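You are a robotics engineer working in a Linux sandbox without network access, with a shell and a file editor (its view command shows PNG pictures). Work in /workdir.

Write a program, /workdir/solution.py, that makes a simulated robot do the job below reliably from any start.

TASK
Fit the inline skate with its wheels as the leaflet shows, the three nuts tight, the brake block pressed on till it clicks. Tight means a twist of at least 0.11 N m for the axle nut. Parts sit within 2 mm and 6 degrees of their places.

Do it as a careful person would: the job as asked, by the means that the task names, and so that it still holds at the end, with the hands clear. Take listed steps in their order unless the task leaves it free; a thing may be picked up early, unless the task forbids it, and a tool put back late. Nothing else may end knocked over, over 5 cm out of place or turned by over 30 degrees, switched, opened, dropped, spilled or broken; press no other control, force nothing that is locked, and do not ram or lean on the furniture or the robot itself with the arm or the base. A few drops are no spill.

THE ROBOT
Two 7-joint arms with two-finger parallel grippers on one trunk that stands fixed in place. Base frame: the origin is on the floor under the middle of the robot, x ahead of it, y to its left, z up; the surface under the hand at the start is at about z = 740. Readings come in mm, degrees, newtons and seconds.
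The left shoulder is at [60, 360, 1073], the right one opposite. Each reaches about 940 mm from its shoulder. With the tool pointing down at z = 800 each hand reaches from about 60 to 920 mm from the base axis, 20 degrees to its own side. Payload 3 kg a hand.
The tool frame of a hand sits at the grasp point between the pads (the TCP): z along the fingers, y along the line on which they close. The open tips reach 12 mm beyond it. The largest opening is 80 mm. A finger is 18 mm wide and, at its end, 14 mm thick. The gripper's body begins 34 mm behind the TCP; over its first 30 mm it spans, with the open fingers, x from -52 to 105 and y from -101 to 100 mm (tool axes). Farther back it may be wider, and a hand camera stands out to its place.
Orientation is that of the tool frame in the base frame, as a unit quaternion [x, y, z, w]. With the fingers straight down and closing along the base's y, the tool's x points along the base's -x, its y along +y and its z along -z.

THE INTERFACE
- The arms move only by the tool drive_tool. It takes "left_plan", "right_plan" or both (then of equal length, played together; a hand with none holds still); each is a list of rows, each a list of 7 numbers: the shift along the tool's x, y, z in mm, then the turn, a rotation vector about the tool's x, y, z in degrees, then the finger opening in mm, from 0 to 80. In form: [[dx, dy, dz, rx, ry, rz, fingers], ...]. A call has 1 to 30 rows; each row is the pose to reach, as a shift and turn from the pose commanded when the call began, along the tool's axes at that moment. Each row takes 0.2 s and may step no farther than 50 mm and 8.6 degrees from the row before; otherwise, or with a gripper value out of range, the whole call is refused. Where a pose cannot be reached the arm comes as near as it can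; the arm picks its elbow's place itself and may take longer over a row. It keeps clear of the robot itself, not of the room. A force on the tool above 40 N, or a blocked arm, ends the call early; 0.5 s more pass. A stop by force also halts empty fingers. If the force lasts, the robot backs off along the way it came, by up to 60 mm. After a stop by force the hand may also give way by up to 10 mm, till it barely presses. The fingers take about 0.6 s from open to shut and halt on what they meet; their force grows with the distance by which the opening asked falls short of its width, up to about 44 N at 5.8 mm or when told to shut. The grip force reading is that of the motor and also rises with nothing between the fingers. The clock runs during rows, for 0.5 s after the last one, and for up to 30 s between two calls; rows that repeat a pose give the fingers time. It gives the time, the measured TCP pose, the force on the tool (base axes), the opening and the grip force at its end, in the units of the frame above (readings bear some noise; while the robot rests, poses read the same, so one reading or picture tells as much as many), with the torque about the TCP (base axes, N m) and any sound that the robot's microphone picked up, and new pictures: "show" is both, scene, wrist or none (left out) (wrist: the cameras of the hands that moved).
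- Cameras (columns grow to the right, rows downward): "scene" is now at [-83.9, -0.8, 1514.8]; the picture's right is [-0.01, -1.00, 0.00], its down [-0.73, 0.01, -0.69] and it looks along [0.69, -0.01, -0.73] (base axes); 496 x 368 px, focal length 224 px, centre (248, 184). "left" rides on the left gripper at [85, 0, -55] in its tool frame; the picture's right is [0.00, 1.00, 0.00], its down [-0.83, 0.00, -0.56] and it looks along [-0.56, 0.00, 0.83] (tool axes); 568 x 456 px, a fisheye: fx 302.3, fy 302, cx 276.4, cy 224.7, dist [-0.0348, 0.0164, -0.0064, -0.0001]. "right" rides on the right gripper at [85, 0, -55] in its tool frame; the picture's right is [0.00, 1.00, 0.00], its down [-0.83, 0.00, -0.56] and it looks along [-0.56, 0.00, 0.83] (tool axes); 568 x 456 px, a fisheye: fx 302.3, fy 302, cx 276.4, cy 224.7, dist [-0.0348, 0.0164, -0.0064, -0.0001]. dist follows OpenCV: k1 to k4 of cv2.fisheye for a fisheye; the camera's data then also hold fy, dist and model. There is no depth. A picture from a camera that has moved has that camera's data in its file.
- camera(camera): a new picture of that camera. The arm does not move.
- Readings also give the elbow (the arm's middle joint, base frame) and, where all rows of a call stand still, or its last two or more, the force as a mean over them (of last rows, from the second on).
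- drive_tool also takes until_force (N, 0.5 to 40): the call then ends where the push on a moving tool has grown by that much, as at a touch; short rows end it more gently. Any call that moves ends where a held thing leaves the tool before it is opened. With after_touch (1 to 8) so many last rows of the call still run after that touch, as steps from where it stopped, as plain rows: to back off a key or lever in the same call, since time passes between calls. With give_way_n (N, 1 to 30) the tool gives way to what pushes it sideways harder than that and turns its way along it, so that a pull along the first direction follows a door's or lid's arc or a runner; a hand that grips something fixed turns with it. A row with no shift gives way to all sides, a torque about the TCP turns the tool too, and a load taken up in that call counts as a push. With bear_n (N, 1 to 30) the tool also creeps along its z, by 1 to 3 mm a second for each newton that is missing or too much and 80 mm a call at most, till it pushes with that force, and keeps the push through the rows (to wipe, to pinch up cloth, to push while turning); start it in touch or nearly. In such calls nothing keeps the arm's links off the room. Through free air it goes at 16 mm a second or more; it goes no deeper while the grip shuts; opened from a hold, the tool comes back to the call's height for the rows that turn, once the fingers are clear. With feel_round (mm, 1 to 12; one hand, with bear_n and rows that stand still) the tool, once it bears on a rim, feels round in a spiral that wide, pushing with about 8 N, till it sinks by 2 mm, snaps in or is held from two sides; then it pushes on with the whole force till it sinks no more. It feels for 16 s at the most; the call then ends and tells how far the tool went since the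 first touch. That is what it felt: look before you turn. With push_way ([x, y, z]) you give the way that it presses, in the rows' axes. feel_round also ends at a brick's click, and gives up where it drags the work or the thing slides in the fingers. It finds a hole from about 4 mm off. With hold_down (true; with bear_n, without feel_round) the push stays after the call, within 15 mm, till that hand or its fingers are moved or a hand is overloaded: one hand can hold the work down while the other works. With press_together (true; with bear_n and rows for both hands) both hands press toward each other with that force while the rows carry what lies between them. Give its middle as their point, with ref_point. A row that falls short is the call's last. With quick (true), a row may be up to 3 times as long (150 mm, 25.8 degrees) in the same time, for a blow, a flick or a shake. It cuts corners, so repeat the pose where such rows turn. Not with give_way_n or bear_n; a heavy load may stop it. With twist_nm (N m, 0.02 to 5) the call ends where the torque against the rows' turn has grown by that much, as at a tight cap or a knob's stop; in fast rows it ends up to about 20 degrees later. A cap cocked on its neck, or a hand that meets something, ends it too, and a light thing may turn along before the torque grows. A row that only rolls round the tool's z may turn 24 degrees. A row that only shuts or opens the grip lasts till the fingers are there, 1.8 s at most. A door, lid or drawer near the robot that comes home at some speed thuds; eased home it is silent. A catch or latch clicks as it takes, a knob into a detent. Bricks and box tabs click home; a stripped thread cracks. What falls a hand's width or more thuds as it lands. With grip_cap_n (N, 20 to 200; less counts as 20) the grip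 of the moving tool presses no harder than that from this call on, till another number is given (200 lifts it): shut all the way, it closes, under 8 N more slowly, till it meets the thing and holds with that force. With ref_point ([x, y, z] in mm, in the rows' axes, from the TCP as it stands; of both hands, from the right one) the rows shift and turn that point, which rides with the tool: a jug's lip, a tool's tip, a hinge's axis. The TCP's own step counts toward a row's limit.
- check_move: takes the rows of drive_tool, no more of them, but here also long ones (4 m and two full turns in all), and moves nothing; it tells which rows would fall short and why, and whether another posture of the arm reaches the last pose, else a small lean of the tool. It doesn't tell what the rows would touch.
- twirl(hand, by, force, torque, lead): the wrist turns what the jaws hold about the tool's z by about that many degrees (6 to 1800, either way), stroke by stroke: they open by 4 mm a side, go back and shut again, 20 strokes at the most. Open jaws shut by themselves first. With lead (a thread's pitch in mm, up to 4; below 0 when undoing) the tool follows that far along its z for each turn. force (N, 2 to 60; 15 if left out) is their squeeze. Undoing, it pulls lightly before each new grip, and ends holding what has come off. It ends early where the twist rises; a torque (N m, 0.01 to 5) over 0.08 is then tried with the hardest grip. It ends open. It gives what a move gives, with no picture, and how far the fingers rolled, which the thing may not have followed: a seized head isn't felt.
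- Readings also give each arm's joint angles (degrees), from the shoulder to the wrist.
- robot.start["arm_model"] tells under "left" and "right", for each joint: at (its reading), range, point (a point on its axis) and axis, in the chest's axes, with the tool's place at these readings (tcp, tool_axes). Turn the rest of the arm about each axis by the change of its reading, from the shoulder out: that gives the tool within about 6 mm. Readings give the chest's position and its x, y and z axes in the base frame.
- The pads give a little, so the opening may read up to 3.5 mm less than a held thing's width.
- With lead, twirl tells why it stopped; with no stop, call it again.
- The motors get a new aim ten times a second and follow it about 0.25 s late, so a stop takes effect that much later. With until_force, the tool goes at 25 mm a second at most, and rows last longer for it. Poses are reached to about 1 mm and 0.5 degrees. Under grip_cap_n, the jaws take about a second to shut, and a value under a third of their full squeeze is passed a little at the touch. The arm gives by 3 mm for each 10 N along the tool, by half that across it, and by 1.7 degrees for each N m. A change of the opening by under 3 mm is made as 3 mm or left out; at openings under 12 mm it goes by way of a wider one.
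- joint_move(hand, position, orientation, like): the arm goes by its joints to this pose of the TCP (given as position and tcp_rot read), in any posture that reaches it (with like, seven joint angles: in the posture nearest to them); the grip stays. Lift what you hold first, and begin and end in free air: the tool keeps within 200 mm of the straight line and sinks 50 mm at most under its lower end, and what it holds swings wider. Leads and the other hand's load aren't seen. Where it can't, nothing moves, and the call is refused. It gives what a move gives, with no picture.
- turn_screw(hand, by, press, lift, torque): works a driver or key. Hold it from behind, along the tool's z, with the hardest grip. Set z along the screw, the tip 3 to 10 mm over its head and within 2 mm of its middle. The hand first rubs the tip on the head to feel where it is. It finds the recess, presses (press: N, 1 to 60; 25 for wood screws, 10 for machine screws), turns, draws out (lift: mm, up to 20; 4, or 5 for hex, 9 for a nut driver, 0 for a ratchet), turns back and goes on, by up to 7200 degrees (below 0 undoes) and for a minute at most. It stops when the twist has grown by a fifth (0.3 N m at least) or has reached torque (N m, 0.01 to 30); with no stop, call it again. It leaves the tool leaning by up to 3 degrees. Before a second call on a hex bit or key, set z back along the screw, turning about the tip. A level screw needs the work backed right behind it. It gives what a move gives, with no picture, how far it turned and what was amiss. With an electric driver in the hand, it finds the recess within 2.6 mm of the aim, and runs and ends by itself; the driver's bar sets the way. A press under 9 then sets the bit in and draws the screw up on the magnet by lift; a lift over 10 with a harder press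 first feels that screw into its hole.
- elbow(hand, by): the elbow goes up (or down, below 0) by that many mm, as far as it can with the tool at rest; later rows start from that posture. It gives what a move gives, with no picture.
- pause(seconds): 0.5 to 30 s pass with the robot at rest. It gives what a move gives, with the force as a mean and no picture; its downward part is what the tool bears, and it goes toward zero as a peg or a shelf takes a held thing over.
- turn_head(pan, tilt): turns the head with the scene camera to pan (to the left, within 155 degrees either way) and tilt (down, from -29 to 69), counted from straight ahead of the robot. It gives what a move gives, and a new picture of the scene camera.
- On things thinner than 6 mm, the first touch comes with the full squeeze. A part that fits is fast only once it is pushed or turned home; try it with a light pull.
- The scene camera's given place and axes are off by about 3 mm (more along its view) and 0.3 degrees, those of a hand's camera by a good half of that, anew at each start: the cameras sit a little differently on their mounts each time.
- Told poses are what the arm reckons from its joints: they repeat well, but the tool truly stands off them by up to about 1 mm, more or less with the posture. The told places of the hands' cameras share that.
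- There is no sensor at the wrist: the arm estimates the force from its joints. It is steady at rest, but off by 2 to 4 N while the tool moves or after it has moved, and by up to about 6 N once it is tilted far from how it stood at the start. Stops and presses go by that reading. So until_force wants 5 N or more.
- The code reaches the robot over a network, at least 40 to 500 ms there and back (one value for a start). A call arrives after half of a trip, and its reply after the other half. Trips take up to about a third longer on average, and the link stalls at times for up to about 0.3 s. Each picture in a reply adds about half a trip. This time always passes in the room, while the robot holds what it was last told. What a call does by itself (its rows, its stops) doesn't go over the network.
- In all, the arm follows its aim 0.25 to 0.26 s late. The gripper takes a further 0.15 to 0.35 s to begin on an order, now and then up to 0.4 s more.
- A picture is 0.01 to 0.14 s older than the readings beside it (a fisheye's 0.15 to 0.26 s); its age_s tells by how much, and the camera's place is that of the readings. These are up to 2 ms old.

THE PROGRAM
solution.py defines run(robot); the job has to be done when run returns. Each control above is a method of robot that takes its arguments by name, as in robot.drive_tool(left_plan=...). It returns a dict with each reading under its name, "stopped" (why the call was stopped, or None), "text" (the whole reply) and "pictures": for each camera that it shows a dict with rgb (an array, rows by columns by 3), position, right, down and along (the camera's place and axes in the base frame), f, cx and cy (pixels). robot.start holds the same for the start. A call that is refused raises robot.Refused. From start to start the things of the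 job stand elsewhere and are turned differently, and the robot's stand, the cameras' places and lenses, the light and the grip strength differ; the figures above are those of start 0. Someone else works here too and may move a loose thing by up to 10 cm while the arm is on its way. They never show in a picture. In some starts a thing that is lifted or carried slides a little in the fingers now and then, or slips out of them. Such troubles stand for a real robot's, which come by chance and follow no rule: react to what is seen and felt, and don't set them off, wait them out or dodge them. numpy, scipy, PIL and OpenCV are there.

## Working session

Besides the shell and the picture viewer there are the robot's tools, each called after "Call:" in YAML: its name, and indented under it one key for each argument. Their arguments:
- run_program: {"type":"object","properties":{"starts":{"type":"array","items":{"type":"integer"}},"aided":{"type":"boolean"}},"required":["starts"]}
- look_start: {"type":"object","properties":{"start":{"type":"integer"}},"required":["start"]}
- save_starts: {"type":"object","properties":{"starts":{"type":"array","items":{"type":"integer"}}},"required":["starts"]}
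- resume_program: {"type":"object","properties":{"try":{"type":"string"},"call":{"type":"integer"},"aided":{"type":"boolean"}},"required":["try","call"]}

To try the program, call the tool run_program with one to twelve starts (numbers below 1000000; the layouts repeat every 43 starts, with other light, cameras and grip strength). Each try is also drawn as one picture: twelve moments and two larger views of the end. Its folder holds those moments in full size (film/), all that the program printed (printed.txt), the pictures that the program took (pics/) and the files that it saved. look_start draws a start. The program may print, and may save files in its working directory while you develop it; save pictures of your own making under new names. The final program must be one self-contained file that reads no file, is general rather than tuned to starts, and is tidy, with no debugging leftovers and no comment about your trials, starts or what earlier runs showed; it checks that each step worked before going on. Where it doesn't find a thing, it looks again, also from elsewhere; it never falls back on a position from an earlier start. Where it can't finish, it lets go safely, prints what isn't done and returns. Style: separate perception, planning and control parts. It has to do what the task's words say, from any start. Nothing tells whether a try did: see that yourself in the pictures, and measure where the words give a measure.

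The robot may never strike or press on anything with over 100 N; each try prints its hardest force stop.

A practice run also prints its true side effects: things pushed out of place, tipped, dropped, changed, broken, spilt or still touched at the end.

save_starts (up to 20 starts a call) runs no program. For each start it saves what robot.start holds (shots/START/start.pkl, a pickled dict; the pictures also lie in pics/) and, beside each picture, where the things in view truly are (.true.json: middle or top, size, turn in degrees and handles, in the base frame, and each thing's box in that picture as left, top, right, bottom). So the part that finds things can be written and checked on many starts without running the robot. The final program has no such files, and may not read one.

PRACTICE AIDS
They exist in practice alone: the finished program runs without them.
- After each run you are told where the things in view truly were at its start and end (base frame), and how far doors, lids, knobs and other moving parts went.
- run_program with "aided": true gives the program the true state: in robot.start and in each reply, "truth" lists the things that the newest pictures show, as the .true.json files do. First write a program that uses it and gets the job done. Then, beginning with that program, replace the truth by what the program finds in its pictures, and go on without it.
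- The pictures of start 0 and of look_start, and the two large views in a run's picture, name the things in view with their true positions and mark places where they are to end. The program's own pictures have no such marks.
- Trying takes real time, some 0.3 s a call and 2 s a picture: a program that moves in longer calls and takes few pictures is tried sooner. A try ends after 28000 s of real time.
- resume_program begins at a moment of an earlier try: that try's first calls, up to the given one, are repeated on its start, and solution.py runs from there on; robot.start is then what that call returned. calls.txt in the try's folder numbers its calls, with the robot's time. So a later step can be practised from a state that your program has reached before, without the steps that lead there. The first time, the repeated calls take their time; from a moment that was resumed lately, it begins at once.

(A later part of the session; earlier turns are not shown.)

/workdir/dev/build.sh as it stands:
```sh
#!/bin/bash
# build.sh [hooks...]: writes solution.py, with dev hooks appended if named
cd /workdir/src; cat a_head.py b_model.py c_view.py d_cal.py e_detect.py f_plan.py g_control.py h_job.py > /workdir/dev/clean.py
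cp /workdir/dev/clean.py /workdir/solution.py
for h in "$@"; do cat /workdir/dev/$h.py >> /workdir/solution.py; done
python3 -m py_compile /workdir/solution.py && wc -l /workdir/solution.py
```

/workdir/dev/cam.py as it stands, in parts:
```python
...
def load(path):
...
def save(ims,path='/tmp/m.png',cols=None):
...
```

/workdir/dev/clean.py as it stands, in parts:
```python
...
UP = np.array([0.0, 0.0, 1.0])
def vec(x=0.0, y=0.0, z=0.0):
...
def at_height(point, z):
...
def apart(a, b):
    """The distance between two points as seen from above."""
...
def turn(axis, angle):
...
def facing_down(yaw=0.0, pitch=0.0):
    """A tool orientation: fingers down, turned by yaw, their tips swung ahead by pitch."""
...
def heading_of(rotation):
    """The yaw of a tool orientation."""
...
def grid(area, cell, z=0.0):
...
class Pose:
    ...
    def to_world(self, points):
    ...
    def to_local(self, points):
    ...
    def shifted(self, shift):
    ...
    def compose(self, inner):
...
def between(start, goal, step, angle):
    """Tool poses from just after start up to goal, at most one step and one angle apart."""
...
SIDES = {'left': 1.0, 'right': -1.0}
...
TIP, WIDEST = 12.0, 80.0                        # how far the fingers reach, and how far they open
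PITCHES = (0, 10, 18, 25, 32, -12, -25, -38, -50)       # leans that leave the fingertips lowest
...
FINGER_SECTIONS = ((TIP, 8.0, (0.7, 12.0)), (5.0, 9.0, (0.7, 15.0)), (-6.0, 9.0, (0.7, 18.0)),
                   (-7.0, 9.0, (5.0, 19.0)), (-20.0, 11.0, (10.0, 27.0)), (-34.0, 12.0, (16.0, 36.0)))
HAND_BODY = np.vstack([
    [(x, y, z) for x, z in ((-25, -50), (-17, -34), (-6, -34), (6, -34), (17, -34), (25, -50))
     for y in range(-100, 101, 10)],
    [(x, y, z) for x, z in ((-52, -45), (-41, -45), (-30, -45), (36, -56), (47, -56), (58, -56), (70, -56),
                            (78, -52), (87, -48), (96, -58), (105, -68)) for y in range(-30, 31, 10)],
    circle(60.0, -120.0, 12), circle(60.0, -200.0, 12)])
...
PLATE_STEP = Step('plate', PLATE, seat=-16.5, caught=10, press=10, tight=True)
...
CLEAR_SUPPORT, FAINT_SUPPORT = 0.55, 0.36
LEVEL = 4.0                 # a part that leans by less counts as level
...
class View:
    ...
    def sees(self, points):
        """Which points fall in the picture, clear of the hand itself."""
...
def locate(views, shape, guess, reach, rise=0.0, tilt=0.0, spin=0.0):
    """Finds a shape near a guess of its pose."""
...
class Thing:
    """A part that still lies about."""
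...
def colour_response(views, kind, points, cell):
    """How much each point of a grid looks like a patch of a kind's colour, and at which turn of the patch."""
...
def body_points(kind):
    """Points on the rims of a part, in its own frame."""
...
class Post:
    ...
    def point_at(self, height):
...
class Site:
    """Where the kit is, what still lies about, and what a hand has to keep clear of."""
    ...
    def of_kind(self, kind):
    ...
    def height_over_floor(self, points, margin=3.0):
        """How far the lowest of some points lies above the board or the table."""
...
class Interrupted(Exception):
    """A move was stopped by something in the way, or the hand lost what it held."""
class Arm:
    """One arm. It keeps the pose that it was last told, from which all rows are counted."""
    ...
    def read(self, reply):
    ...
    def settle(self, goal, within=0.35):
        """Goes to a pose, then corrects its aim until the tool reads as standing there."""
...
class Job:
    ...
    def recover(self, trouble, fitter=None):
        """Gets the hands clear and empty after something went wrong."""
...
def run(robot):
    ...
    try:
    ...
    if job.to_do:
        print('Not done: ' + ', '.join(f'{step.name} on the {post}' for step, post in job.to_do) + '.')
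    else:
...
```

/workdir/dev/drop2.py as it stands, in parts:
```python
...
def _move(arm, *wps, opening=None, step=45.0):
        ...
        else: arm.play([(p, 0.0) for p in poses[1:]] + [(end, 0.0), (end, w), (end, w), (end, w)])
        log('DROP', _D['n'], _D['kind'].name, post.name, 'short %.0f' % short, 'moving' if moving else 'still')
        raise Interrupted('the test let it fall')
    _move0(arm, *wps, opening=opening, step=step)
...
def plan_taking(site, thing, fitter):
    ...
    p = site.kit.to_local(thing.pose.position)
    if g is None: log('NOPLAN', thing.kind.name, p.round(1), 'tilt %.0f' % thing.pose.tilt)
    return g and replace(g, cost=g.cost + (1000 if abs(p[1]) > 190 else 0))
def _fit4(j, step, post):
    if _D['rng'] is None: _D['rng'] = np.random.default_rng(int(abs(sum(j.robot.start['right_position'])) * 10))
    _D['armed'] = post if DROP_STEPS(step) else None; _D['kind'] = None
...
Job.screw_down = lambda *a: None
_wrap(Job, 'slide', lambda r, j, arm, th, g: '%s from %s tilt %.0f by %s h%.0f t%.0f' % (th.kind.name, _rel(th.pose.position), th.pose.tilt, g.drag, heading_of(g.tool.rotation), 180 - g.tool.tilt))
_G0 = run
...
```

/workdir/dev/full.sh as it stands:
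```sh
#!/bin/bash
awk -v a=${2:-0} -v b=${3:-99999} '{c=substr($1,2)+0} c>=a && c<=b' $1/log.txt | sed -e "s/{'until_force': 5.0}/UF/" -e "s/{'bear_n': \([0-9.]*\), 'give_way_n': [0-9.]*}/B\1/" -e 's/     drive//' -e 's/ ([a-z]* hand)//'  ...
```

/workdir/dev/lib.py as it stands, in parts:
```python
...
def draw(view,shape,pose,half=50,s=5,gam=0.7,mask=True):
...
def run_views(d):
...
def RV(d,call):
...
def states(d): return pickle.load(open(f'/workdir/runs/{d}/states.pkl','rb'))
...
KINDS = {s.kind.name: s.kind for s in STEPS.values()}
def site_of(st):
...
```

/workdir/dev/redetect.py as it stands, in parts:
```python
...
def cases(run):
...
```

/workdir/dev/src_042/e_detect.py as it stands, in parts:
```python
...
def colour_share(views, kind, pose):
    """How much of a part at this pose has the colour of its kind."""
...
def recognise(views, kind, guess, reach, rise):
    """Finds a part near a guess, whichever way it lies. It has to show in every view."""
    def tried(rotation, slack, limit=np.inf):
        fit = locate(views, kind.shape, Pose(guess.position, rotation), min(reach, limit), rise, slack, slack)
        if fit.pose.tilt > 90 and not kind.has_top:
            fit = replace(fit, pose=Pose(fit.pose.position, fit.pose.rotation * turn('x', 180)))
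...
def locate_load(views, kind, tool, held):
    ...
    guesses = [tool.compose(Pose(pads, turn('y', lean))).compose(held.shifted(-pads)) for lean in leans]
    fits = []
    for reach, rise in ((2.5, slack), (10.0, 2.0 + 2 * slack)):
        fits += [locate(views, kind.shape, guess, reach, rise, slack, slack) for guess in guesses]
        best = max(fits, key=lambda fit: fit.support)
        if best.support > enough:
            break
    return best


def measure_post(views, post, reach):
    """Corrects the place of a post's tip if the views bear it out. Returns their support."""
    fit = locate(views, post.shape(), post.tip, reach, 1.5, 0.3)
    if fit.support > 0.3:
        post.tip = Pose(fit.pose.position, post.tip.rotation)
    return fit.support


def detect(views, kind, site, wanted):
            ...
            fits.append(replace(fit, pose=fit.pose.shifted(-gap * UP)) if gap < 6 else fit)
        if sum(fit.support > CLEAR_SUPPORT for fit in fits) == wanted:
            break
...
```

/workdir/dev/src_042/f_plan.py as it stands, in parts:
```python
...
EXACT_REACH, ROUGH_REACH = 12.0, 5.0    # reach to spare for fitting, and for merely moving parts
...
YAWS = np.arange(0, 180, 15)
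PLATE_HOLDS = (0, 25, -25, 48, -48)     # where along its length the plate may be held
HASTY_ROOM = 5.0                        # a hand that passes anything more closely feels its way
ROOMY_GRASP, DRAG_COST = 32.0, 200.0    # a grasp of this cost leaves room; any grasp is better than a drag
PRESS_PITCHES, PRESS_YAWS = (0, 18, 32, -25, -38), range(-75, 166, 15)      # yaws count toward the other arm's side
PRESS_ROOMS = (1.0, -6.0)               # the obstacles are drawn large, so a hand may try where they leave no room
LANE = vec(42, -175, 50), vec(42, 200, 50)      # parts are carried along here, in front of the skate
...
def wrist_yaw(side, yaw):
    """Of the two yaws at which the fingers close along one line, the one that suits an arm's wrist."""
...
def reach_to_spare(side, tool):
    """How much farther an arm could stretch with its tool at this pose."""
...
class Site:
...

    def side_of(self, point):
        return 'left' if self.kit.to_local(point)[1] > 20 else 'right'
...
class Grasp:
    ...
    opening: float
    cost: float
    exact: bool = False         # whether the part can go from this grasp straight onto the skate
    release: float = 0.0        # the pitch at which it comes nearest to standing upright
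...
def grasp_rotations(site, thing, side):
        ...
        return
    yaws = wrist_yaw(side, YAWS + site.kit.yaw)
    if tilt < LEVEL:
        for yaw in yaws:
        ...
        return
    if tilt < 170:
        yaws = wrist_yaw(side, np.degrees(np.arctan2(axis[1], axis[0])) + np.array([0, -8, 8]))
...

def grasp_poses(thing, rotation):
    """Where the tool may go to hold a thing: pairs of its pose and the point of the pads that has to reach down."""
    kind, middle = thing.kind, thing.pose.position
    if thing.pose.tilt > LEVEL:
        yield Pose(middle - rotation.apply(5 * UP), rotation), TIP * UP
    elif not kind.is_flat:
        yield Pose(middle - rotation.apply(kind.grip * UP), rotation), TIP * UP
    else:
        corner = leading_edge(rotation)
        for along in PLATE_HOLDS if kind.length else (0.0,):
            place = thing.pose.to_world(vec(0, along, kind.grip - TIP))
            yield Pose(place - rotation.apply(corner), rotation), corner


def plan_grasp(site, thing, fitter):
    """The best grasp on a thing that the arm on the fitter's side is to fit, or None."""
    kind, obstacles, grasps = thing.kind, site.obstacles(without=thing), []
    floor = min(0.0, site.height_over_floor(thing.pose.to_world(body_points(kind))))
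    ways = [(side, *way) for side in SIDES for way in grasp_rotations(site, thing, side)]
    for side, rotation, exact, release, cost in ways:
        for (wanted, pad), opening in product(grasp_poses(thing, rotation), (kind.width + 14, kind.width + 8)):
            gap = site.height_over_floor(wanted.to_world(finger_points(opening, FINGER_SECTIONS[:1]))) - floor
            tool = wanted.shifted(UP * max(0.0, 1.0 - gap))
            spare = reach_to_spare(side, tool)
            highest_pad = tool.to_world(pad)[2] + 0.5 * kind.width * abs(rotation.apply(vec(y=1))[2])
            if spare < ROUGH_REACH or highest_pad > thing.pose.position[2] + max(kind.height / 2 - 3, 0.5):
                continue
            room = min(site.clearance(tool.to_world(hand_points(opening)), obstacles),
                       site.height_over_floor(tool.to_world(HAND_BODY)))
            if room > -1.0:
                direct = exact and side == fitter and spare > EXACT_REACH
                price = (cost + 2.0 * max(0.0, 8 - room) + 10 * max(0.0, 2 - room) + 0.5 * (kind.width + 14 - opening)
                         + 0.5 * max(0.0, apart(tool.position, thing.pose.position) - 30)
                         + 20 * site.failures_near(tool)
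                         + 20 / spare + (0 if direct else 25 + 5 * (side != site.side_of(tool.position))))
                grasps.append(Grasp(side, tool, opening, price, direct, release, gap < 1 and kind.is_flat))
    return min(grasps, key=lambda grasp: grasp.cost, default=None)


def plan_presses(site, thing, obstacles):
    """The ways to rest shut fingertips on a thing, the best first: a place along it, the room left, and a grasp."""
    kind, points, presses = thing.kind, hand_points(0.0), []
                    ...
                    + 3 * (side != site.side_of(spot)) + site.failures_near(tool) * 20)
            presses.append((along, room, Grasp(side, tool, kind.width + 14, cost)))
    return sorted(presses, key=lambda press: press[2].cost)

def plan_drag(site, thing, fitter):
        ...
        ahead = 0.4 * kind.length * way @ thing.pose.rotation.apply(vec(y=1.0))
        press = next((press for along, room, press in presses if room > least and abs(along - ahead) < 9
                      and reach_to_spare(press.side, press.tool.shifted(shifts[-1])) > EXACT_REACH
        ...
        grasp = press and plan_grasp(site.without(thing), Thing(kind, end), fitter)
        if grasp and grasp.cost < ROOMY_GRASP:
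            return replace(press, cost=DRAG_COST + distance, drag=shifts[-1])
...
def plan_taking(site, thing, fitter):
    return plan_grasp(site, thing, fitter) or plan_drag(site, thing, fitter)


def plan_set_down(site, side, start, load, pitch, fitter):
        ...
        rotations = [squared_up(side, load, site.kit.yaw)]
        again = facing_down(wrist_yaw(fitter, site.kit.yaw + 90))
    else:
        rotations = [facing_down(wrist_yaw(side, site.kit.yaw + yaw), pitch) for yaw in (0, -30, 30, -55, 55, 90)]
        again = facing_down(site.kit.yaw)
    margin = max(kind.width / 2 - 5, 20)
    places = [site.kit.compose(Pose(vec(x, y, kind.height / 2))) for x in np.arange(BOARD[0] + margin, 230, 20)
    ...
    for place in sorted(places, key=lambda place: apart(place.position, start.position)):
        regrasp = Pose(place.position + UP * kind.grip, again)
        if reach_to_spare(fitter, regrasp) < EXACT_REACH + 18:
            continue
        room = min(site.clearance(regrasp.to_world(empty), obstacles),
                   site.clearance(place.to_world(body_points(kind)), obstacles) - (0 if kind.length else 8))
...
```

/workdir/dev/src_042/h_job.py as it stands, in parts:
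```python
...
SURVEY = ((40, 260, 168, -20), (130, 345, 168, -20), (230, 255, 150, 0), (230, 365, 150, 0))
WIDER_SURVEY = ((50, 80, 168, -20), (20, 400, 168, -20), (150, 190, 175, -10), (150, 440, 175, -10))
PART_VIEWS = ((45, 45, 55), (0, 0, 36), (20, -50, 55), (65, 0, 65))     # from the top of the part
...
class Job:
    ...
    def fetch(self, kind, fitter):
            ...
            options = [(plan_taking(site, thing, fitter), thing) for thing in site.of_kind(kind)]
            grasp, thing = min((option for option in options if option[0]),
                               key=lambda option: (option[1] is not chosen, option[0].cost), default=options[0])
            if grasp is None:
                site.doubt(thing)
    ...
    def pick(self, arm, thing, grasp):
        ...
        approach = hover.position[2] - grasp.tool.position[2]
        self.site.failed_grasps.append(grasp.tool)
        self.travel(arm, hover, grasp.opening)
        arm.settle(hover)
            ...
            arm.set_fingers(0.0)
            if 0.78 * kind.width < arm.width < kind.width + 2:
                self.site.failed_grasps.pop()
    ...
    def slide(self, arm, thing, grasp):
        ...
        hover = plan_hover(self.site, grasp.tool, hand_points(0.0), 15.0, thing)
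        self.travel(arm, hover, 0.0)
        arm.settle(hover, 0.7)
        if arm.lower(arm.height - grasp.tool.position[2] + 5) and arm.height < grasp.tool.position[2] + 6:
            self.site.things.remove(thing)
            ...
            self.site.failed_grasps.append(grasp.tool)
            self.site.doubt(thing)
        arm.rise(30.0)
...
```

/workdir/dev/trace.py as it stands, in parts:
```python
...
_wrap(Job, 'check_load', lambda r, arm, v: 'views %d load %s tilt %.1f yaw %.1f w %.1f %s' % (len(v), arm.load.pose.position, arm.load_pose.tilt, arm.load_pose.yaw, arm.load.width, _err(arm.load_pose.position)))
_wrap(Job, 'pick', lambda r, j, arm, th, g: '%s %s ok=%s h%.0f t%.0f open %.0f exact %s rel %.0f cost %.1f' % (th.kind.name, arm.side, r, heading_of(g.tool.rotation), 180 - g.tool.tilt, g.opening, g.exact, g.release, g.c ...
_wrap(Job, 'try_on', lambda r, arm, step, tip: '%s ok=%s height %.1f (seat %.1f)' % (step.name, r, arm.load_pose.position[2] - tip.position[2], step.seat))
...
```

```bash
cd /workdir && cat > /tmp/e1.py <<'EOF'
exec(open('/workdir/dev/sub.py').read())
sub('src/e_detect.py',[
('''        fit = locate(views, kind.shape, Pose(guess.position, rotation), min(reach, limit), rise, slack, slack)
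''','''        lowest, was_lowest = (each.apply(body_points(kind))[:, 2].min() for each in (rotation, guess.rotation))
        resting = Pose(guess.position + UP * (was_lowest - lowest), rotation)
        fit = locate(views, kind.shape, resting, min(reach, limit), rise, slack, slack)
'''),
(('''    fits = []
    for index in sorted(zip(''','''        if sum(fit.support > CLEAR_SUPPORT for fit in fits) == wanted:'''),'''    fits = []

    def is_new(pose):
        return all(apart(pose.position, other.pose.position) > 0.7 * kind.width for other in fits + site.of_kind(kind))

    for index in sorted(zip(*np.nonzero(peaks)), key=lambda index: -response[index])[:wanted + 5]:
        guess = site.kit.compose(Pose(places[index], turn('z', turns[index])))
        near = sorted((view for view in views if view.sees(guess.position[None])[0]),
                      key=lambda view: apart(view.camera.position, guess.position))[:3]
        if len(near) < 2 or not is_new(guess):
            continue
        fit = recognise(near, kind, guess, 7.0, 6.0)
        gap = site.height_over_floor(fit.pose.to_world(body_points(kind)), margin=-6.0)
        if (fit.support > FAINT_SUPPORT and -6 < gap < 14 and is_new(fit.pose)
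                and colour_share(near, kind, fit.pose) > 0.3):
            fits.append(replace(fit, pose=fit.pose.shifted(-gap * UP)) if gap < 6 else fit)
'''),
])
EOF
python3 /tmp/e1.py; dev/build.sh >/dev/null; time python3 dev/redetect.py 042
```

```text
found 106 of 121 cpu 249
390 842 wheel [30.0, 65.0, 22.0] 144 [ 0.4 -0.2  5.3] 36
390 1037 bearing [59.0, -86.0, 2.0] 0 [  1.4 303.    7.4] 0
392 997 spacer [58.0, -85.0, 6.0] 90 [13.  54.2 -0.7] 0
392 1690 wheel [22.0, 75.0, 23.0] 142 [0.6 0.6 4.5] 37
394 704 wheel [29.0, -98.0, 18.0] 156 [ 0.5 -0.3  4.2] 24
397 973 spacer [67.0, -91.0, 5.0] 0 [ 53.3 305.5   8.6] 0
397 1370 bearing [11.0, -11.0, 3.0] 0 [19.6 -6.3  8.2] 87
397 1870 washer [-65.0, -102.0, -11.0] 0 [312.8  66.8  17.6] 41
401 1810 brake block [55.0, 109.0, 16.0] 88 [ 200.7 -272.     4.3] 136
402 708 wheel [52.0, 10.0, 20.0] 29 [ -23.4 -110.8    0.8] 19
402 1125 bearing [19.0, 58.0, 10.0] 90 [ 149.8 -172.9    9.2] 89
402 1576 washer [9.0, 142.0, 8.0] 90 [152.6 313.6 -14.2] 31
403 201 bearing [21.0, 60.0, 11.0] 90 None []
403 770 wheel [17.0, -75.0, 23.0] 143 [ 0.1 -0.2  4.2] 36
409 293 spacer [-56.0, -72.0, -6.0] 90 None []
409 1899 washer [73.0, -34.0, 8.0] 102 None []
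410 424 spacer [70.0, -91.0, 5.0] 180 [-44.5  78.3   1.4] 90
416 533 spacer [49.0, -81.0, 4.0] 0 [ 74.5 304.3   0.5] 0
417 753 wheel [19.0, 76.0, 19.0] 151 [0.4 0.  4.4] 27
417 916 bearing [36.0, -9.0, 2.0] 180 [-12.8  90.4   1.1] 0
real	1m59.937s
user	3m49.961s
sys	0m4.803s
```

```bash
cd /workdir && cat > /tmp/v1.py <<'EOF'
exec(open('/workdir/dev/redetect.py').read().split("if __name__")[0])
want={('397',1870),('409',293),('403',201),('402',1125)}
ims=[]
for c in cases('042'):
    d,c0,c1,kind,(p,tilt),took=c
    if (d[9:],c0) not in want: continue
    kind=KINDS[kind]; site=site_of([s for s in states(d) if s['call']<=c0][-1])
    vs=[RV(d,k) for k in [k for k in run_views(d) if k<=c1][-3:]]
    P=site.kit.to_world(p)
    pts=P+grid((-40,40,-40,40),1.5,kind.height/2)
    print(d,kind.name,[ (bool(v.sees(P[None])[0]), round(float(colour_response([v],kind,pts,1.5)[0][20:34,20:34].max()),2)) for v in vs])
    for v in vs: ims.append(draw(v,kind.shape,Pose(P),half=40,s=3))
cam.save(ims,cols=6)
EOF
python3 /tmp/v1.py
```

```text
042_start397 washer [(True, 0.0), (False, 0.0), (False, 0.0)]
042_start402 bearing [(True, 0.07), (True, 0.21), (True, 0.23)]
042_start403 bearing [(True, 0.0), (True, 0.28), (True, 0.27)]
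042_start409 spacer [(True, 0.84), (False, 0.0), (False, 0.0)]
```

View /tmp/m.png

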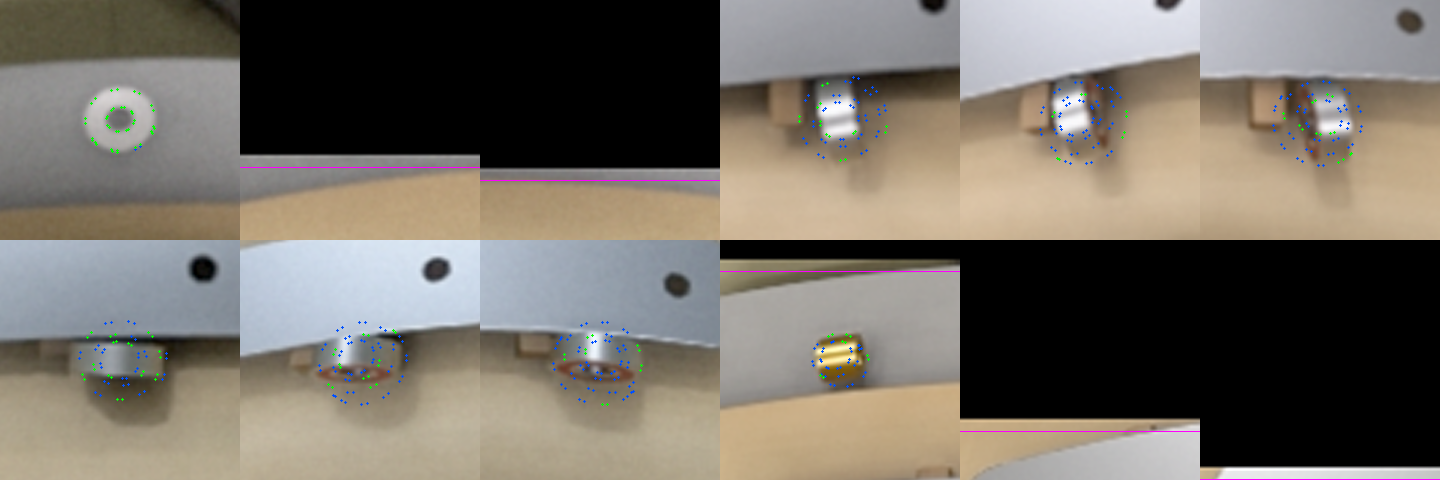

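```bash
cd /workdir && cat > /tmp/e2.py <<'EOF'
exec(open('/workdir/dev/sub.py').read())
sub('src/f_plan.py',[
('''ROOMY_GRASP, DRAG_COST = 32.0, 200.0    # a grasp of this cost leaves room; any grasp is better than a drag
''','''ASIDES = (0.0, -5.0, 5.0)               # how far off the middle of the pads a round part may be held
ROOMY = 4.5                             # a grasp that leaves less room may well fail
OFF_CENTRE_COST, MOVE_COST, DRAG_COST = 12.0, 70.0, 200.0
'''),
('''    def side_of(self, point):''','''    def failures_on(self, thing):
        reach = thing.kind.width + thing.kind.length / 2
        return sum(apart(failed.position, thing.pose.position) < reach for failed in self.failed_grasps)

    def is_in_lane(self, thing):
        return LANE[0][1] < self.kit.to_local(thing.pose.position)[1] < LANE[1][1]

    def side_of(self, point):'''),
('''    cost: float
    exact: bool''','''    room: float
    cost: float
    exact: bool'''),
(('''    yaws = wrist_yaw(side, YAWS + site.kit.yaw)
''','''    if tilt < 170:'''),'''    yaws, level = wrist_yaw(side, YAWS + site.kit.yaw), tilt < LEVEL
    for yaw, pitch in product(yaws, PITCHES):       # these move it just as it lies
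        cost = 0.03 * abs(yaw - site.kit.yaw) + 0.1 * abs(pitch) + (0 if level else MOVE_COST)
        yield facing_down(yaw, pitch), level and pitch == 0, pitch, cost
    if level:
        return
'''),
(('''def grasp_poses(thing, rotation):''','''def plan_presses('''),'''def grasp_poses(thing, rotation):
    """Where the tool may go to hold a thing: its pose, the point of the pads that has to reach down, and a cost."""
    kind, middle = thing.kind, thing.pose.position
    if kind.is_flat and thing.pose.tilt < LEVEL:
        corner = leading_edge(rotation)
        for along in PLATE_HOLDS if kind.length else (0.0,):
            place = thing.pose.to_world(vec(0, along, kind.grip - TIP))
            yield Pose(place - rotation.apply(corner), rotation), corner, 0.5 * max(0.0, abs(along) - 30)
    else:
        for aside in ASIDES:
            held = vec(aside, 0, kind.grip if thing.pose.tilt < LEVEL else 5.0)
            yield Pose(middle - rotation.apply(held), rotation), vec(aside, 0, TIP), OFF_CENTRE_COST * bool(aside)


def plan_grasp(site, thing, fitter):
    """The best grasp on a thing that the arm on the fitter's side is to fit, or None."""
    kind, obstacles, best = thing.kind, site.obstacles(without=thing), None
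    floor = min(0.0, site.height_over_floor(thing.pose.to_world(body_points(kind))))
    ways = [(side, *way) for side in SIDES for way in grasp_rotations(site, thing, side)]
    for side, rotation, exact, release, turn_cost in sorted(ways, key=lambda way: way[-1]):
        if best and turn_cost > best.cost:
            break
        for (wanted, pad, hold_cost), play in product(grasp_poses(thing, rotation), (14, 8)):
            opening = kind.width + play
            gap = site.height_over_floor(wanted.to_world(finger_points(opening, FINGER_SECTIONS[:1]))) - floor
            tool = wanted.shifted(UP * max(0.0, 1.0 - gap))
            spare = reach_to_spare(side, tool)
            highest_pad = tool.to_world(pad)[2] + 0.5 * kind.width * abs(rotation.apply(vec(y=1))[2])
            if spare < ROUGH_REACH or highest_pad > thing.pose.position[2] + max(kind.height / 2 - 3, 0.5):
                continue
            room = min(site.clearance(tool.to_world(hand_points(opening)), obstacles),
                       site.height_over_floor(tool.to_world(HAND_BODY)))
            direct = exact and side == fitter and spare > EXACT_REACH
            cost = (turn_cost + hold_cost + 2.0 * max(0.0, 8 - room) + 10 * max(0.0, 2 - room) + 0.5 * (14 - play)
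                    + 20 * site.failures_near(tool)
                    + 20 / spare + (0 if direct else 25 + 5 * (side != site.side_of(tool.position))))
            if room > -1.0 and (best is None or cost < best.cost):
                best = Grasp(side, tool, opening, room, cost, direct, release, gap < 1 and kind.is_flat)
    return best


'''),
('''    """The ways to rest shut fingertips on a thing, the best first: a place along it, the room left, and a grasp."""''',
 '''    """The ways to rest shut fingertips on a thing, the best first: pairs of a place along it and a grasp."""'''),
('''            presses.append((along, room, Grasp(side, tool, kind.width + 14, cost)))
    return sorted(presses, key=lambda press: press[2].cost)''','''            presses.append((along, Grasp(side, tool, kind.width + 14, room, cost)))
    return sorted(presses, key=lambda press: press[1].cost)'''),
('''        press = next((press for along, room, press in presses if room > least and''','''        press = next((press for along, press in presses if press.room > least and'''),
('''        if grasp and grasp.cost < ROOMY_GRASP:''','''        if grasp and grasp.room > ROOMY:'''),
('''    return plan_grasp(site, thing, fitter) or plan_drag(site, thing, fitter)
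''','''    """The way to go at a thing, or None. Where there is little room, grasps and drags are tried in turn."""
    grasp = plan_grasp(site, thing, fitter)
    if grasp is None or grasp.room < ROOMY and site.failures_on(thing) % 2:
        return plan_drag(site, thing, fitter) or grasp
    return grasp
'''),
('''        again = facing_down(wrist_yaw(fitter, site.kit.yaw + 90))
''','''        again = [facing_down(wrist_yaw(fitter, site.kit.yaw + 90))]
'''),
('''        again = facing_down(site.kit.yaw)
''','''        upright = Pose(vec(), rotations[0] * load.pose.rotation).tilt < 45
        again = [facing_down(site.kit.yaw + yaw) for yaw in ((0,) if upright else (0, 90))]
'''),
('''        regrasp = Pose(place.position + UP * kind.grip, again)
        if reach_to_spare(fitter, regrasp) < EXACT_REACH + 18:
            continue
        room = min(site.clearance(regrasp.to_world(empty), obstacles),''','''        regrasps = [Pose(place.position + UP * kind.grip, rotation) for rotation in again]
        if reach_to_spare(fitter, regrasps[0]) < EXACT_REACH + 18:
            continue
        room = min(*(site.clearance(regrasp.to_world(empty), obstacles) for regrasp in regrasps),'''),
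])
sub('src/h_job.py',[
('''WIDER_SURVEY = ((50, 80, 168, -20), (20, 400, 168, -20), (150, 190, 175, -10), (150, 440, 175, -10))''',
'''WIDER_SURVEY = ((20, 0, 168, -20), (50, 80, 168, -20), (150, 190, 175, -10),
                (20, 220, 168, -20), (20, 400, 168, -20), (150, 440, 175, -10))'''),
('''            grasp, thing = min((option for option in options if option[0]),
                               key=lambda option: (option[1] is not chosen, option[0].cost), default=options[0])
''','''            # A stray part in the lane goes first, before the wheels hem it in.
            grasp, thing = min((option for option in options if option[0]), default=options[0], key=lambda option: (
                option[1] is not chosen, not site.is_in_lane(option[1]), option[0].cost))
'''),
('''            if 0.78 * kind.width < arm.width < kind.width + 2:''','''            thinnest = kind.width if thing.pose.tilt < LEVEL else min(kind.width, kind.height)
            if 0.7 * thinnest < arm.width < kind.width + 2:'''),
('''        self.travel(arm, hover, 0.0)
        arm.settle(hover, 0.7)
''','''        self.site.failed_grasps.append(grasp.tool)      # this counts against it only if the thing stays where it is
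        self.travel(arm, hover, 0.0)
        arm.settle(hover, 0.7)
'''),
('''            self.site.failed_grasps.append(grasp.tool)
            self.site.doubt(thing)''','''            self.site.doubt(thing)'''),
])
EOF
python3 /tmp/e2.py; dev/build.sh; python3 dev/lint.py; grep -h 'plan_set_down' runs/041_*/log.txt | sed 's/.*down //' | awk '{print $1,$2,$3}' | tr -d '[]' | head -40 | tr '\n' ';'
```

```text
1872 /workdir/solution.py
 -17.1 -390.;-25.2 370.1 12.; 218.3 -255.; 218.2 -252.8; 35. 189.4; -3.3 110.; -21.8 -391.1; 34.7 189.9; -5.3 150.1; -5.7 150.1; 15.5 150.; 14.4 150.3; 177.9 -329.9;-24.9 170.1 13.2; 14.5 150.1; 14.6 150.2; 14.8 150.3; -24.5 -131.4; 14.7 149.8; 15.3 149.9; 15.2 150.; 210.4 -270.; -5.7 149.9; -5.1 150.; 14.5 149.9; 15.3 149.9;-25. 169.9 13.4; 14.8 150.; 15.7 150.; 15.4 150.; 15.6 149.8;
```

```bash
cd /workdir && cat > /tmp/e3.py <<'EOF'
exec(open('/workdir/dev/sub.py').read())
sub('src/h_job.py',[
('''            thinnest = kind.width if thing.pose.tilt < LEVEL else min(kind.width, kind.height)
            if 0.7 * thinnest < arm.width < kind.width + 2:''','''            least = 0.78 * kind.width if thing.pose.tilt < LEVEL else 0.6 * min(kind.width, kind.height)
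            if least < arm.width < kind.width + 2:''')])
EOF
python3 /tmp/e3.py; dev/build.sh; cat > dev/cover.py <<'EOF'
exec(open('/workdir/dev/lib.py').read())
import multiprocessing as mp
S=states('041_start323')
def job(a):
    name,idx,rot=a; kind=KINDS[name]; site=site_of(S[idx]); out=[]; t=time.time()
    for y in (-100,-50,-10,70,125):
        row=''
        for x in (26,36,47,58,68):
            x=min(x,79-kind.width/2-1)
            R=Rotation.identity() if rot is None else turn('z',rot)*turn('y',90)
            th=Thing(kind,site.kit.compose(Pose(vec(x,y,(kind.height if rot is None else kind.width)/2),R)))
            s=copy(site); s.things=site.things+[th]
            g=plan_grasp(s,th,'left')
            c='-' if g is None else ('m' if rot is not None and g.cost>95 and abs(g.release)<45 else 'g') if g.room>ROOMY else 't'
            if c in '-t': c={'-':'D','t':'T'}[c] if plan_drag(s,th,'left') else c
            row+=c
        out.append(row)
    return '%-12s step %2d rot %4s  %s  %.0fs'%(name,idx,rot,' '.join(out),time.time()-t)
J=[('bearing',1,None),('bearing',10,None),('bearing',10,90),('spacer',4,None),('spacer',4,0),('spacer',4,45),('spacer',4,90),('washer',14,None),('nut',17,None),('nut',17,0),('nut',17,45),('nut',17,90),('brake block',19,0),('brake block',19,90),('wheel',7,None)]
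with mp.Pool(2) as P:
    for r in P.imap(job,J): print(r,flush=True)
EOF
timeout 560 python3 dev/cover.py
```

```text
1872 /workdir/solution.py
bearing      step  1 rot None  gggTT ggTTT TggTT TTggT gTTTT  185s
bearing      step 10 rot None  gggTD ggggT TTgTT TggTT gTggT  109s
bearing      step 10 rot   90  mmmmT TmmmT Tmmmm Tmmmm TTmmT  131s
spacer       step  4 rot None  ggggT TgTTT TgggT TTggT ggTTT  190s
spacer       step  4 rot    0  TgggT Tgggg TgggT TgggT ggggT  73s
spacer       step  4 rot   45  mmgTm TTgTm Tmmmm Tmmmm ggTmT  113s
spacer       step  4 rot   90  mmmmm Tmmmm Tmmmm Tmmmm TTTmT  114s
washer       step 14 rot None  gggTD gggTD gggTD gggTD gTggD  64s
```

```bash
cd /workdir && grep -h ' slide ' runs/042_*/log.txt | wc -l; for f in runs/042_*/log.txt; do awk -v f=${f:14:3} '/ detect /{d=$0} /push_way/{p=$0; getline n} /UF|until_force/{u=$0} / slide /{sub(/.*: /,"",d); s=$0; sub(/.*slide /,"",s); print f, s, "=>", d}' $f; done | sed -e 's/  */ /g' -e 's/(.*cpu)//' | cut -c1-140 | awk '!seen[$1 $2 substr($4,1,3)]++ || 1' | head -60; dev/full.sh runs/042_start392 890 897 | cut -c1-170
```

```text
37
390 bearing from [25.5 67.3 3.6] tilt 0 by [20. 0.04 0. ] h0 t18  => [([31.8, 66.9, 3.5], 0)] 
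392 bearing from [ 66.9 -12. 3.5] tilt 0 by [-9.95 17.35 0. ] h-0 t32  => [([65.4, -6.3, 3.5], 0)] 
392 bearing from [65.1 -6.3 3.4] tilt 0 by [-9.95 17.35 0. ] h-0 t32  => [([64.9, -1.2, 3.5], 0)] 
392 bearing from [64.7 -1.3 3.3] tilt 0 by [-9.95 17.35 0. ] h-0 t32  => [([64.3, 4.8, 3.5], 0)] 
392 spacer from [ 71.7 -30.6 4.2] tilt 0 by [-20. 0.06 0. ] h-0 t32 => [([70.3, -31.1, 5.0], 0)] 
392 spacer from [ 71.5 -30.6 4.4] tilt 0 by [-20. 0.06 0. ] h-0 t25 => [([121.5, 217.1, 5.0], 0)] 
392 spacer from [ 71.4 -30.7 4.6] tilt 0 by [-20. 0.06 0. ] h-0 t18 
392 bearing from [70.3 6.1 3.1] tilt 0 by [-9.95 17.35 0. ] h-0 t32 => [
401 bearing from [62.8 72.4 3.2] tilt 0 by [-9.98 17.33 0. ] h-0 t32  => [([62.1, 78.6, 3.5], 0)] 
401 bearing from [62.4 78.8 3.3] tilt 0 by [-5.16 19.32 0. ] h-0 t32 => [([58.6, 90.7, 3.5], 0)] 
401 bearing from [ 68.6 -21.9 3.1] tilt 0 by [-14.13 14.16 0. ] h15 t32 => [([68.7, -22.0, 3.5], 0)] 
402 bearing from [63.9 -6.4 3.9] tilt 0 by [-9.96 17.35 0. ] h-0 t32  => [([55.5, 6.7, 3.5], 0)] 
402 spacer from [20.8 -4. 5.1] tilt 0 by [20. -0.05 0. ] h-0 t18 
402 wheel from [ 27.4 -100. 20.6] tilt 20 by [20. -0.05 0. ] h-0 t0 
402 wheel from [ 32.4 -104.5 18.9] tilt 22 by [14.18 14.11 0. ] h-15 t0  => [([36.5, -108.6, 17.7], 13)] 
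402 wheel from [ 35.9 -108.5 17. ] tilt 16 by [10.04 17.3 0. ] h-0 t0  => [([35.6, -109.5, 11.5], 0)] 
403 spacer from [ 67.9 -101.7 5.4] tilt 87 by [-14.17 14.11 0. ] h0 t32 
403 spacer from [ 67.8 -101.5 5.4] tilt 88 by [-14.17 14.11 0. ] h0 t32 => [([121.6, 217.2, 5.0], 0)] 
404 bearing from [61.9 69.9 3.6] tilt 0 by [-5.13 19.33 0. ] h-0 t32 => [([61.1, 78.1, 3.5], 0)] 
404 spacer from [22.8 78.3 4.8] tilt 0 by [20. -0.05 0. ] h-0 t18 
410 bearing from [64.6 56.9 3.4] tilt 0 by [-14.06 14.23 0. ] h-0 t32  => [([63.8, 57.3, 3.5], 0)] 
410 bearing from [63.5 57.7 3.4] tilt 0 by [-9.9 17.38 0. ] h-0 t32  => [([62.8, 62.1, 3.5], 0)] 
410 bearing from [62.9 62.4 3.3] tilt 0 by [-9.9 17.38 0. ] h-0 t32 => [([55.5, 74.0, 3.5], 0)] 
416 bearing from [61.3 67.2 3.4] tilt 0 by [-5.17 19.32 0. ] h-0 t32 => [([57.8, 79.3, 3.5], 0)] 
416 bearing from [23.8 -8.9 3.3] tilt 0 by [20. -0. 0.] h-0 t18 => [([64.7, -15.2, 3.5], 0)] 
416 bearing from [22.4 -9.3 3.6] tilt 0 by [20. -0. 0.] h-0 t18 => [([22.2, -10.1, 3.5], 0)] 
416 bearing from [22.1 -9.7 3.5] tilt 0 by [20. -0. 0.] h-0 t18 => [([26.8, -10.1, 3.5], 0)] 
416 bearing from [26.4 -9.9 3.6] tilt 0 by [20. -0. 0.] h-0 t18  => [([73.1, -13.7, 3.5], 0)] 
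416 bearing from [ 72.8 -13.3 3.5] tilt 0 by [-14.14 14.14 0. ] h-0 t32 => [([72.6, -13.6, 3.5], 0)] 
416 bearing from [ 72.7 -13.3 3.3] tilt 0 by [-14.14 14.14 0. ] h15 t32  => [([42.4, -8.8, 3.5], 0)] 
417 plate from [49.2 93.9 5.2] tilt 0 by [ 0. 40. 0.] h-75 t0 
417 plate from [ 45.1 112.9 2. ] tilt 0 by [ 5.18 19.32 0. ] h-60 t0 
417 plate from [ 48.6 113.9 1.9] tilt 0 by [ 0. 20. 0.] h75 t0 
417 plate from [ 46.3 114.1 2. ] tilt 0 by [ 5.18 19.32 0. ] h-60 t0 
417 plate from [ 49.3 114.8 1.9] tilt 0 by [ 0. 20. 0.] h75 t0 
417 plate from [ 47.5 115.3 2.1] tilt 0 by [ 5.18 19.32 0. ] h-60 t0 
417 plate from [ 49.4 115.5 1.9] tilt 0 by [ 5.18 19.32 0. ] h-45 t0 
[890 1670s] r 3  [661.4 -20.  803.3] h-0.2 t32.0 w 0.0 F [-1.  0.  0.] e19  
[891 1671s] r 2  [661.4 -20.  803.4] h-0.2 t32.0 w 0.0 F [-1.  0.  0.] e19  
[892 1673s] r 3  [662.6 -20.9 803.2] h0.0 t32.0 w 0.0 F [ 1.  0. -1.] e19  
[893 1675s] r 18 UF [662.6 -20.5 795.7] h-0.0 t32.0 w 0.0 F [-0.  1.  1.] e19 row 6: TOUCH 
[894 1676s] r 2  [662.2 -21.  825.7] h0.0 t32.0 w 0.0 F [ 2.  1. -1.] e18  
[895 1678s] r 8  [635.7 -20.2 902.2] h0.0 t15.1 w 80.0 F [ 1. -2.  0.] e2  
[897 1681s] r 4  [695.5  34.8 902.5] h0.0 t15.1 w 80.0 F [-1. -2.  1.] e1  
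```

```bash
cd /workdir && for r in 392 410 416 401; do n=0; for c in $(grep -h 'push_way' runs/042_start$r/log.txt | sed 's/^\[\([0-9]*\) .*/\1/' | head -3); do dev/full.sh runs/042_start$r $((c-1)) $((c+1)) | sed -e "s/{'bear_n.*}/BEAR/" -e 's/  */ /g' | cut -c1-120; done; echo; done
```

```text
[90 185s] r 12 UF [654.1 -1.9 773.8] h-0.3 t31.8 w 0.0 F [1. 2. 1.] e3 row 10: TOUCH 
[91 188s] r 8 BEAR [644.4 15.6 769.3] h-0.3 t31.9 w 0.0 F [ 0. -2. 6.] e2 
[92 189s] r 2 [644.1 15.2 797.4] h-0.3 t31.8 w 0.0 F [-0. -0. -1.] e3 
[107 228s] r 12 UF [653.6 4.2 774.1] h-0.1 t32.2 w 0.0 F [-1. -1. -0.] e1 row 10: TOUCH 
[108 231s] r 8 BEAR [643. 22. 769.1] h0.1 t32.4 w 0.0 F [-0. -2. 4.] e1 
[109 232s] r 2 [643.1 21.4 797.1] h0.1 t32.2 w 0.0 F [-0. -1. -2.] e2 
[127 276s] r 11 UF [652.9 9.1 774. ] h-0.1 t31.9 w 0.0 F [ 1. -1. -1.] e0 row 10: TOUCH 
[128 278s] r 8 BEAR [641.4 25.3 769.8] h-0.2 t31.9 w 0.0 F [-5. -6. 8.] e0 
[129 279s] r 2 [643. 26.3 796.6] h0.0 t31.9 w 0.0 F [-0. -1. -1.] e1 

[105 240s] l 11 UF [601.3 -82.6 773.5] h-0.2 t32.0 w 0.0 F [-2. -4. -0.] e1 row 11: TOUCH 
[106 242s] l 8 BEAR [587.5 -69.2 766.3] h-0.3 t32.0 w 0.0 F [-1. -3. 2.] e1 
[107 244s] l 2 [587.5 -68.4 795. ] h-0.2 t32.0 w 0.0 F [ 1. -4. -3.] e0 
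[120 275s] l 12 UF [600.4 -82.2 773.7] h-0.5 t31.9 w 0.0 F [-1. -2. 1.] e2 row 11: TOUCH 
[121 278s] l 8 BEAR [590.9 -65.2 768.7] h-0.5 t32.0 w 0.0 F [-1. -2. 4.] e0 
[122 279s] l 2 [590.5 -64.9 796.8] h-0.5 t31.9 w 0.0 F [ 0. -2. -0.] e1 
[136 313s] l 11 UF [600.7 -77.7 773.6] h-0.0 t32.0 w 0.8 F [-1. -2. 0.] e2 row 9: the force on the tool passed its limit
[137 315s] l 8 BEAR [590.3 -63.2 773.5] h-0.2 t32.3 w 0.5 F [ 1. -7. 9.] e0 
[138 317s] l 2 [590.9 -60.5 797.4] h-0.0 t32.2 w 0.0 F [ 0. -2. -1.] e1 

[290 464s] l 11 UF [700.5 27.3 774.4] h-0.3 t32.2 w 0.0 F [-0. 0. 1.] e15 row 10: TOUCH 
[291 466s] l 8 BEAR [695.7 44.2 774. ] h-0.2 t32.5 w 0.0 F [ 2. -4. 9.] e15 
[292 467s] l 2 [695.1 46.3 798.8] h-0.3 t32.2 w 0.0 F [ 0. -0. -0.] e14 
[968 1483s] r 11 UF [679.9 -48.1 773.5] h-0.1 t17.9 w 0.0 F [-0. -0. 1.] e2 row 10: TOUCH 
[969 1485s] r 8 BEAR [698.9 -47.4 771.5] h-0.2 t17.9 w 0.0 F [-4. -0. 8.] e3 
[970 1486s] r 2 [699.3 -48.4 797.3] h-0.1 t17.9 w 0.0 F [-0. 1. 0.] e3 
[1001 1554s] r 11 UF [678.4 -48.7 773.6] h-0.1 t18.3 w 0.0 F [-1. 0. 0.] e3 row 10: TOUCH 
[1002 1557s] r 8 BEAR [694.4 -49.2 768.8] h-0.3 t18.2 w 0.0 F [-16. -3. 11.] e4
[1003 1558s] r 2 [698.1 -49.6 794.5] h-0.1 t18.3 w 0.0 F [-1. 1. 0.] e4 

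[270 431s] l 12 UF [551.6 -68.7 774.2] h-0.0 t32.2 w 0.0 F [-1. 1. -1.] e8 row 10: TOUCH 
[271 433s] l 8 BEAR [541.7 -52. 769.8] h0.0 t32.4 w 0.0 F [-0. -2. 3.] e11 
[272 434s] l 2 [542.2 -50.7 796.6] h0.1 t32.2 w 0.0 F [-2. 1. -2.] e9 
[288 463s] l 11 UF [551.1 -61.9 774.2] h-0.2 t31.9 w 0.0 F [-1. 0. -1.] e7 row 10: TOUCH 
[289 465s] l 8 BEAR [546.4 -45.8 773.9] h-0.3 t32.2 w 0.0 F [-1. -3. 7.] e9 
[290 466s] l 2 [546.3 -42.8 798.5] h-0.2 t31.9 w 0.0 F [ 1. 0. -3.] e7 
```

```bash
cd /workdir && cat > dev/drop3.py <<'EOF'

_D = dict(armed=None, rng=None, kind=None, seen=set(), n=0, lane=False, lost=[], last=None)
_move0, _fit3, _taking0, _may0 = Arm.move, Job.fit, plan_taking, Site.may_hold_parts
def _move(arm, *wps, opening=None, step=45.0):
    post, rng = _D['armed'], _D['rng']
    if post and arm.load:
        goal = wps[-1]; way = at_height(goal.position - arm.aim.position, 0); far = np.linalg.norm(way); short = None
        g, t = _rel(goal.position), _rel(post.tip.position)
        if apart(goal.position, post.tip.position) < 12 and far > 30: short = rng.uniform(18, far - 2)
        elif _D['lane'] and abs(g[0] - 42) < 25 and abs(g[1] - t[1]) < 12 and far > 50: short = rng.uniform(5, far - 25)
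        if short:
            _D['armed'] = None; _D['kind'] = arm.load.kind; _D['seen'] = set(); _D['n'] += 1
            w = arm.load.width + 12; end = goal.shifted(-short * way / far)
            poses = [arm.aim]
            for p in (wps[0], end): poses += between(poses[-1], p, 45.0, 8.0)
            moving = rng.random() < 0.6
            arm.load = None
            if moving: arm.play([(p, 0.0) for p in poses[1:-1]] + [(end, w)] + [(p, w) for p in between(end, goal, 45.0, 8.0)] + [(goal, w)])
            else: arm.play([(p, 0.0) for p in poses[1:]] + [(end, 0.0), (end, w), (end, w), (end, w)])
            log('DROP', _D['n'], _D['kind'].name, post.name, 'short %.0f' % short, 'moving' if moving else 'still')
            raise Interrupted('the test let it fall')
    _move0(arm, *wps, opening=opening, step=step)
Arm.move = _move
def _see(r, arm):
    j = _S['job']
    if _D['kind'] and j and j.site:
        for t in _S['truth']:
            if 'centre' in t and t['name'].endswith(_D['kind'].name):
                p = _rel(np.array(t['centre'], float)); key = tuple((p / 4).round())
                fitted = any(apart(t['centre'], q.tip.position) < 4 and any(s.kind is _D['kind'] and abs(q.point_at(s.seat)[2] - t['centre'][2]) < 4 for s in q.done) for q in j.site.axles)
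                known = any(apart(t['centre'], q.pose.position) < 6 for q in j.site.of_kind(_D['kind'])) and abs(p[1]) > 190
                if key not in _D['seen'] and not fitted and not known and not arm.load and not any(apart(t['centre'], q) < 8 for q in _D['lost']):
                    _D['seen'].add(key); _D['last'] = np.array(t['centre']); log('TRUE', _D['n'], _D['kind'].name, p, 'tilt', t.get('tilt'))
_wrap(Arm, 'look', _see)
def _may(site, places):
    ok = _may0(site, places)
    for q in _D['lost']: ok &= np.linalg.norm((site.kit.to_world(places) - q)[..., :2], axis=-1) > 14
    return ok
Site.may_hold_parts = _may
def plan_taking(site, thing, fitter):
    p = site.kit.to_local(thing.pose.position)
    if _D['kind'] and any(np.allclose(thing.pose.position, q) for q in _D['others']): return None if _D.get('only') else replace(_taking0(site, thing, fitter), cost=1000)
    g = _taking0(site, thing, fitter)
    if g is None: log('NOPLAN', thing.kind.name, p.round(1), 'tilt %.0f' % thing.pose.tilt)
    return g
_rec = Job.recover
def _rec2(j, trouble, *a):
    if 'the test' in str(trouble): _D['others'] = [t.pose.position for t in j.site.of_kind(_D['kind'])]
    _rec(j, trouble, *a)
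Job.recover = _rec2
def _fit4(j, step, post):
    if _D['rng'] is None: _D['rng'] = np.random.default_rng(int(abs(sum(j.robot.start['right_position'])) * 10) + 3)
    _D['armed'] = post if step is not PLATE_STEP else None; _D['kind'] = None; _D['lane'] = _D['rng'].random() < 0.5; _D['last'] = None
    try: _fit3(j, step, post)
    except Unfinished as e:
        log('FAIL', step.name, post.name, e)
        if step is PLATE_STEP: raise
        j.recover(e); j.to_fit[step.kind] -= 1
    if _D['kind']:
        left = [t for t in j.site.of_kind(step.kind) if not any(apart(t.pose.position, q) < 8 for q in _D['others'])]
        short = j.to_fit[step.kind] - (len(j.site.of_kind(step.kind)) - len(left))
        if short > 0:
            log('LEFT', step.kind.name); j.to_fit[step.kind] -= short
            for t in left: j.site.things.remove(t)
            if _D['last'] is not None: _D['lost'].append(_D['last'])
Job.fit = _fit4
Job.screw_down = lambda *a: None
_wrap(Job, 'slide', lambda r, j, arm, th, g: '%s from %s tilt %.0f by %s h%.0f t%.0f' % (th.kind.name, _rel(th.pose.position), th.pose.tilt, g.drag, heading_of(g.tool.rotation), 180 - g.tool.tilt))
_G0 = run
def run(robot):
    global _print
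    keep = _print
    _print = lambda *a, **k: keep(*a, **k) if 'file' in k or not str(a[0]).startswith(('Trying', 'Not done')) else None
    _G0(robot)
EOF
sed -i "s/open %.0f exact %s rel %.0f cost %.1f' % (th.kind.name, arm.side, r, heading_of(g.tool.rotation), 180 - g.tool.tilt, g.opening, g.exact, g.release, g.cost))/open %.0f exact %s rel %.0f cost %.1f room %.1f' % (th.kind.name, arm.side, r, heading_of(g.tool.rotation), 180 - g.tool.tilt, g.opening, g.exact, g.release, g.cost, g.room))/" dev/trace.py; grep -c 'g.room' dev/trace.py; dev/build.sh trace drop3
```

```text
1
2064 /workdir/solution.py
```

```bash
cd /workdir && python3 - <<'EOF'
p='dev/drop3.py'; s=open(p).read()
s=s.replace("""    if _D['kind'] and any(np.allclose(thing.pose.position, q) for q in _D['others']): return None if _D.get('only') else replace(_taking0(site, thing, fitter), cost=1000)
    g = _taking0(site, thing, fitter)
""","""    g = _taking0(site, thing, fitter)
    if g and _D['kind'] and any(apart(thing.pose.position, q) < 5 for q in _D['others']): return replace(g, cost=g.cost + 1000)
""")
open(p,'w').write(s)
EOF
dev/build.sh trace drop3
```

```text
2064 /workdir/solution.py
```

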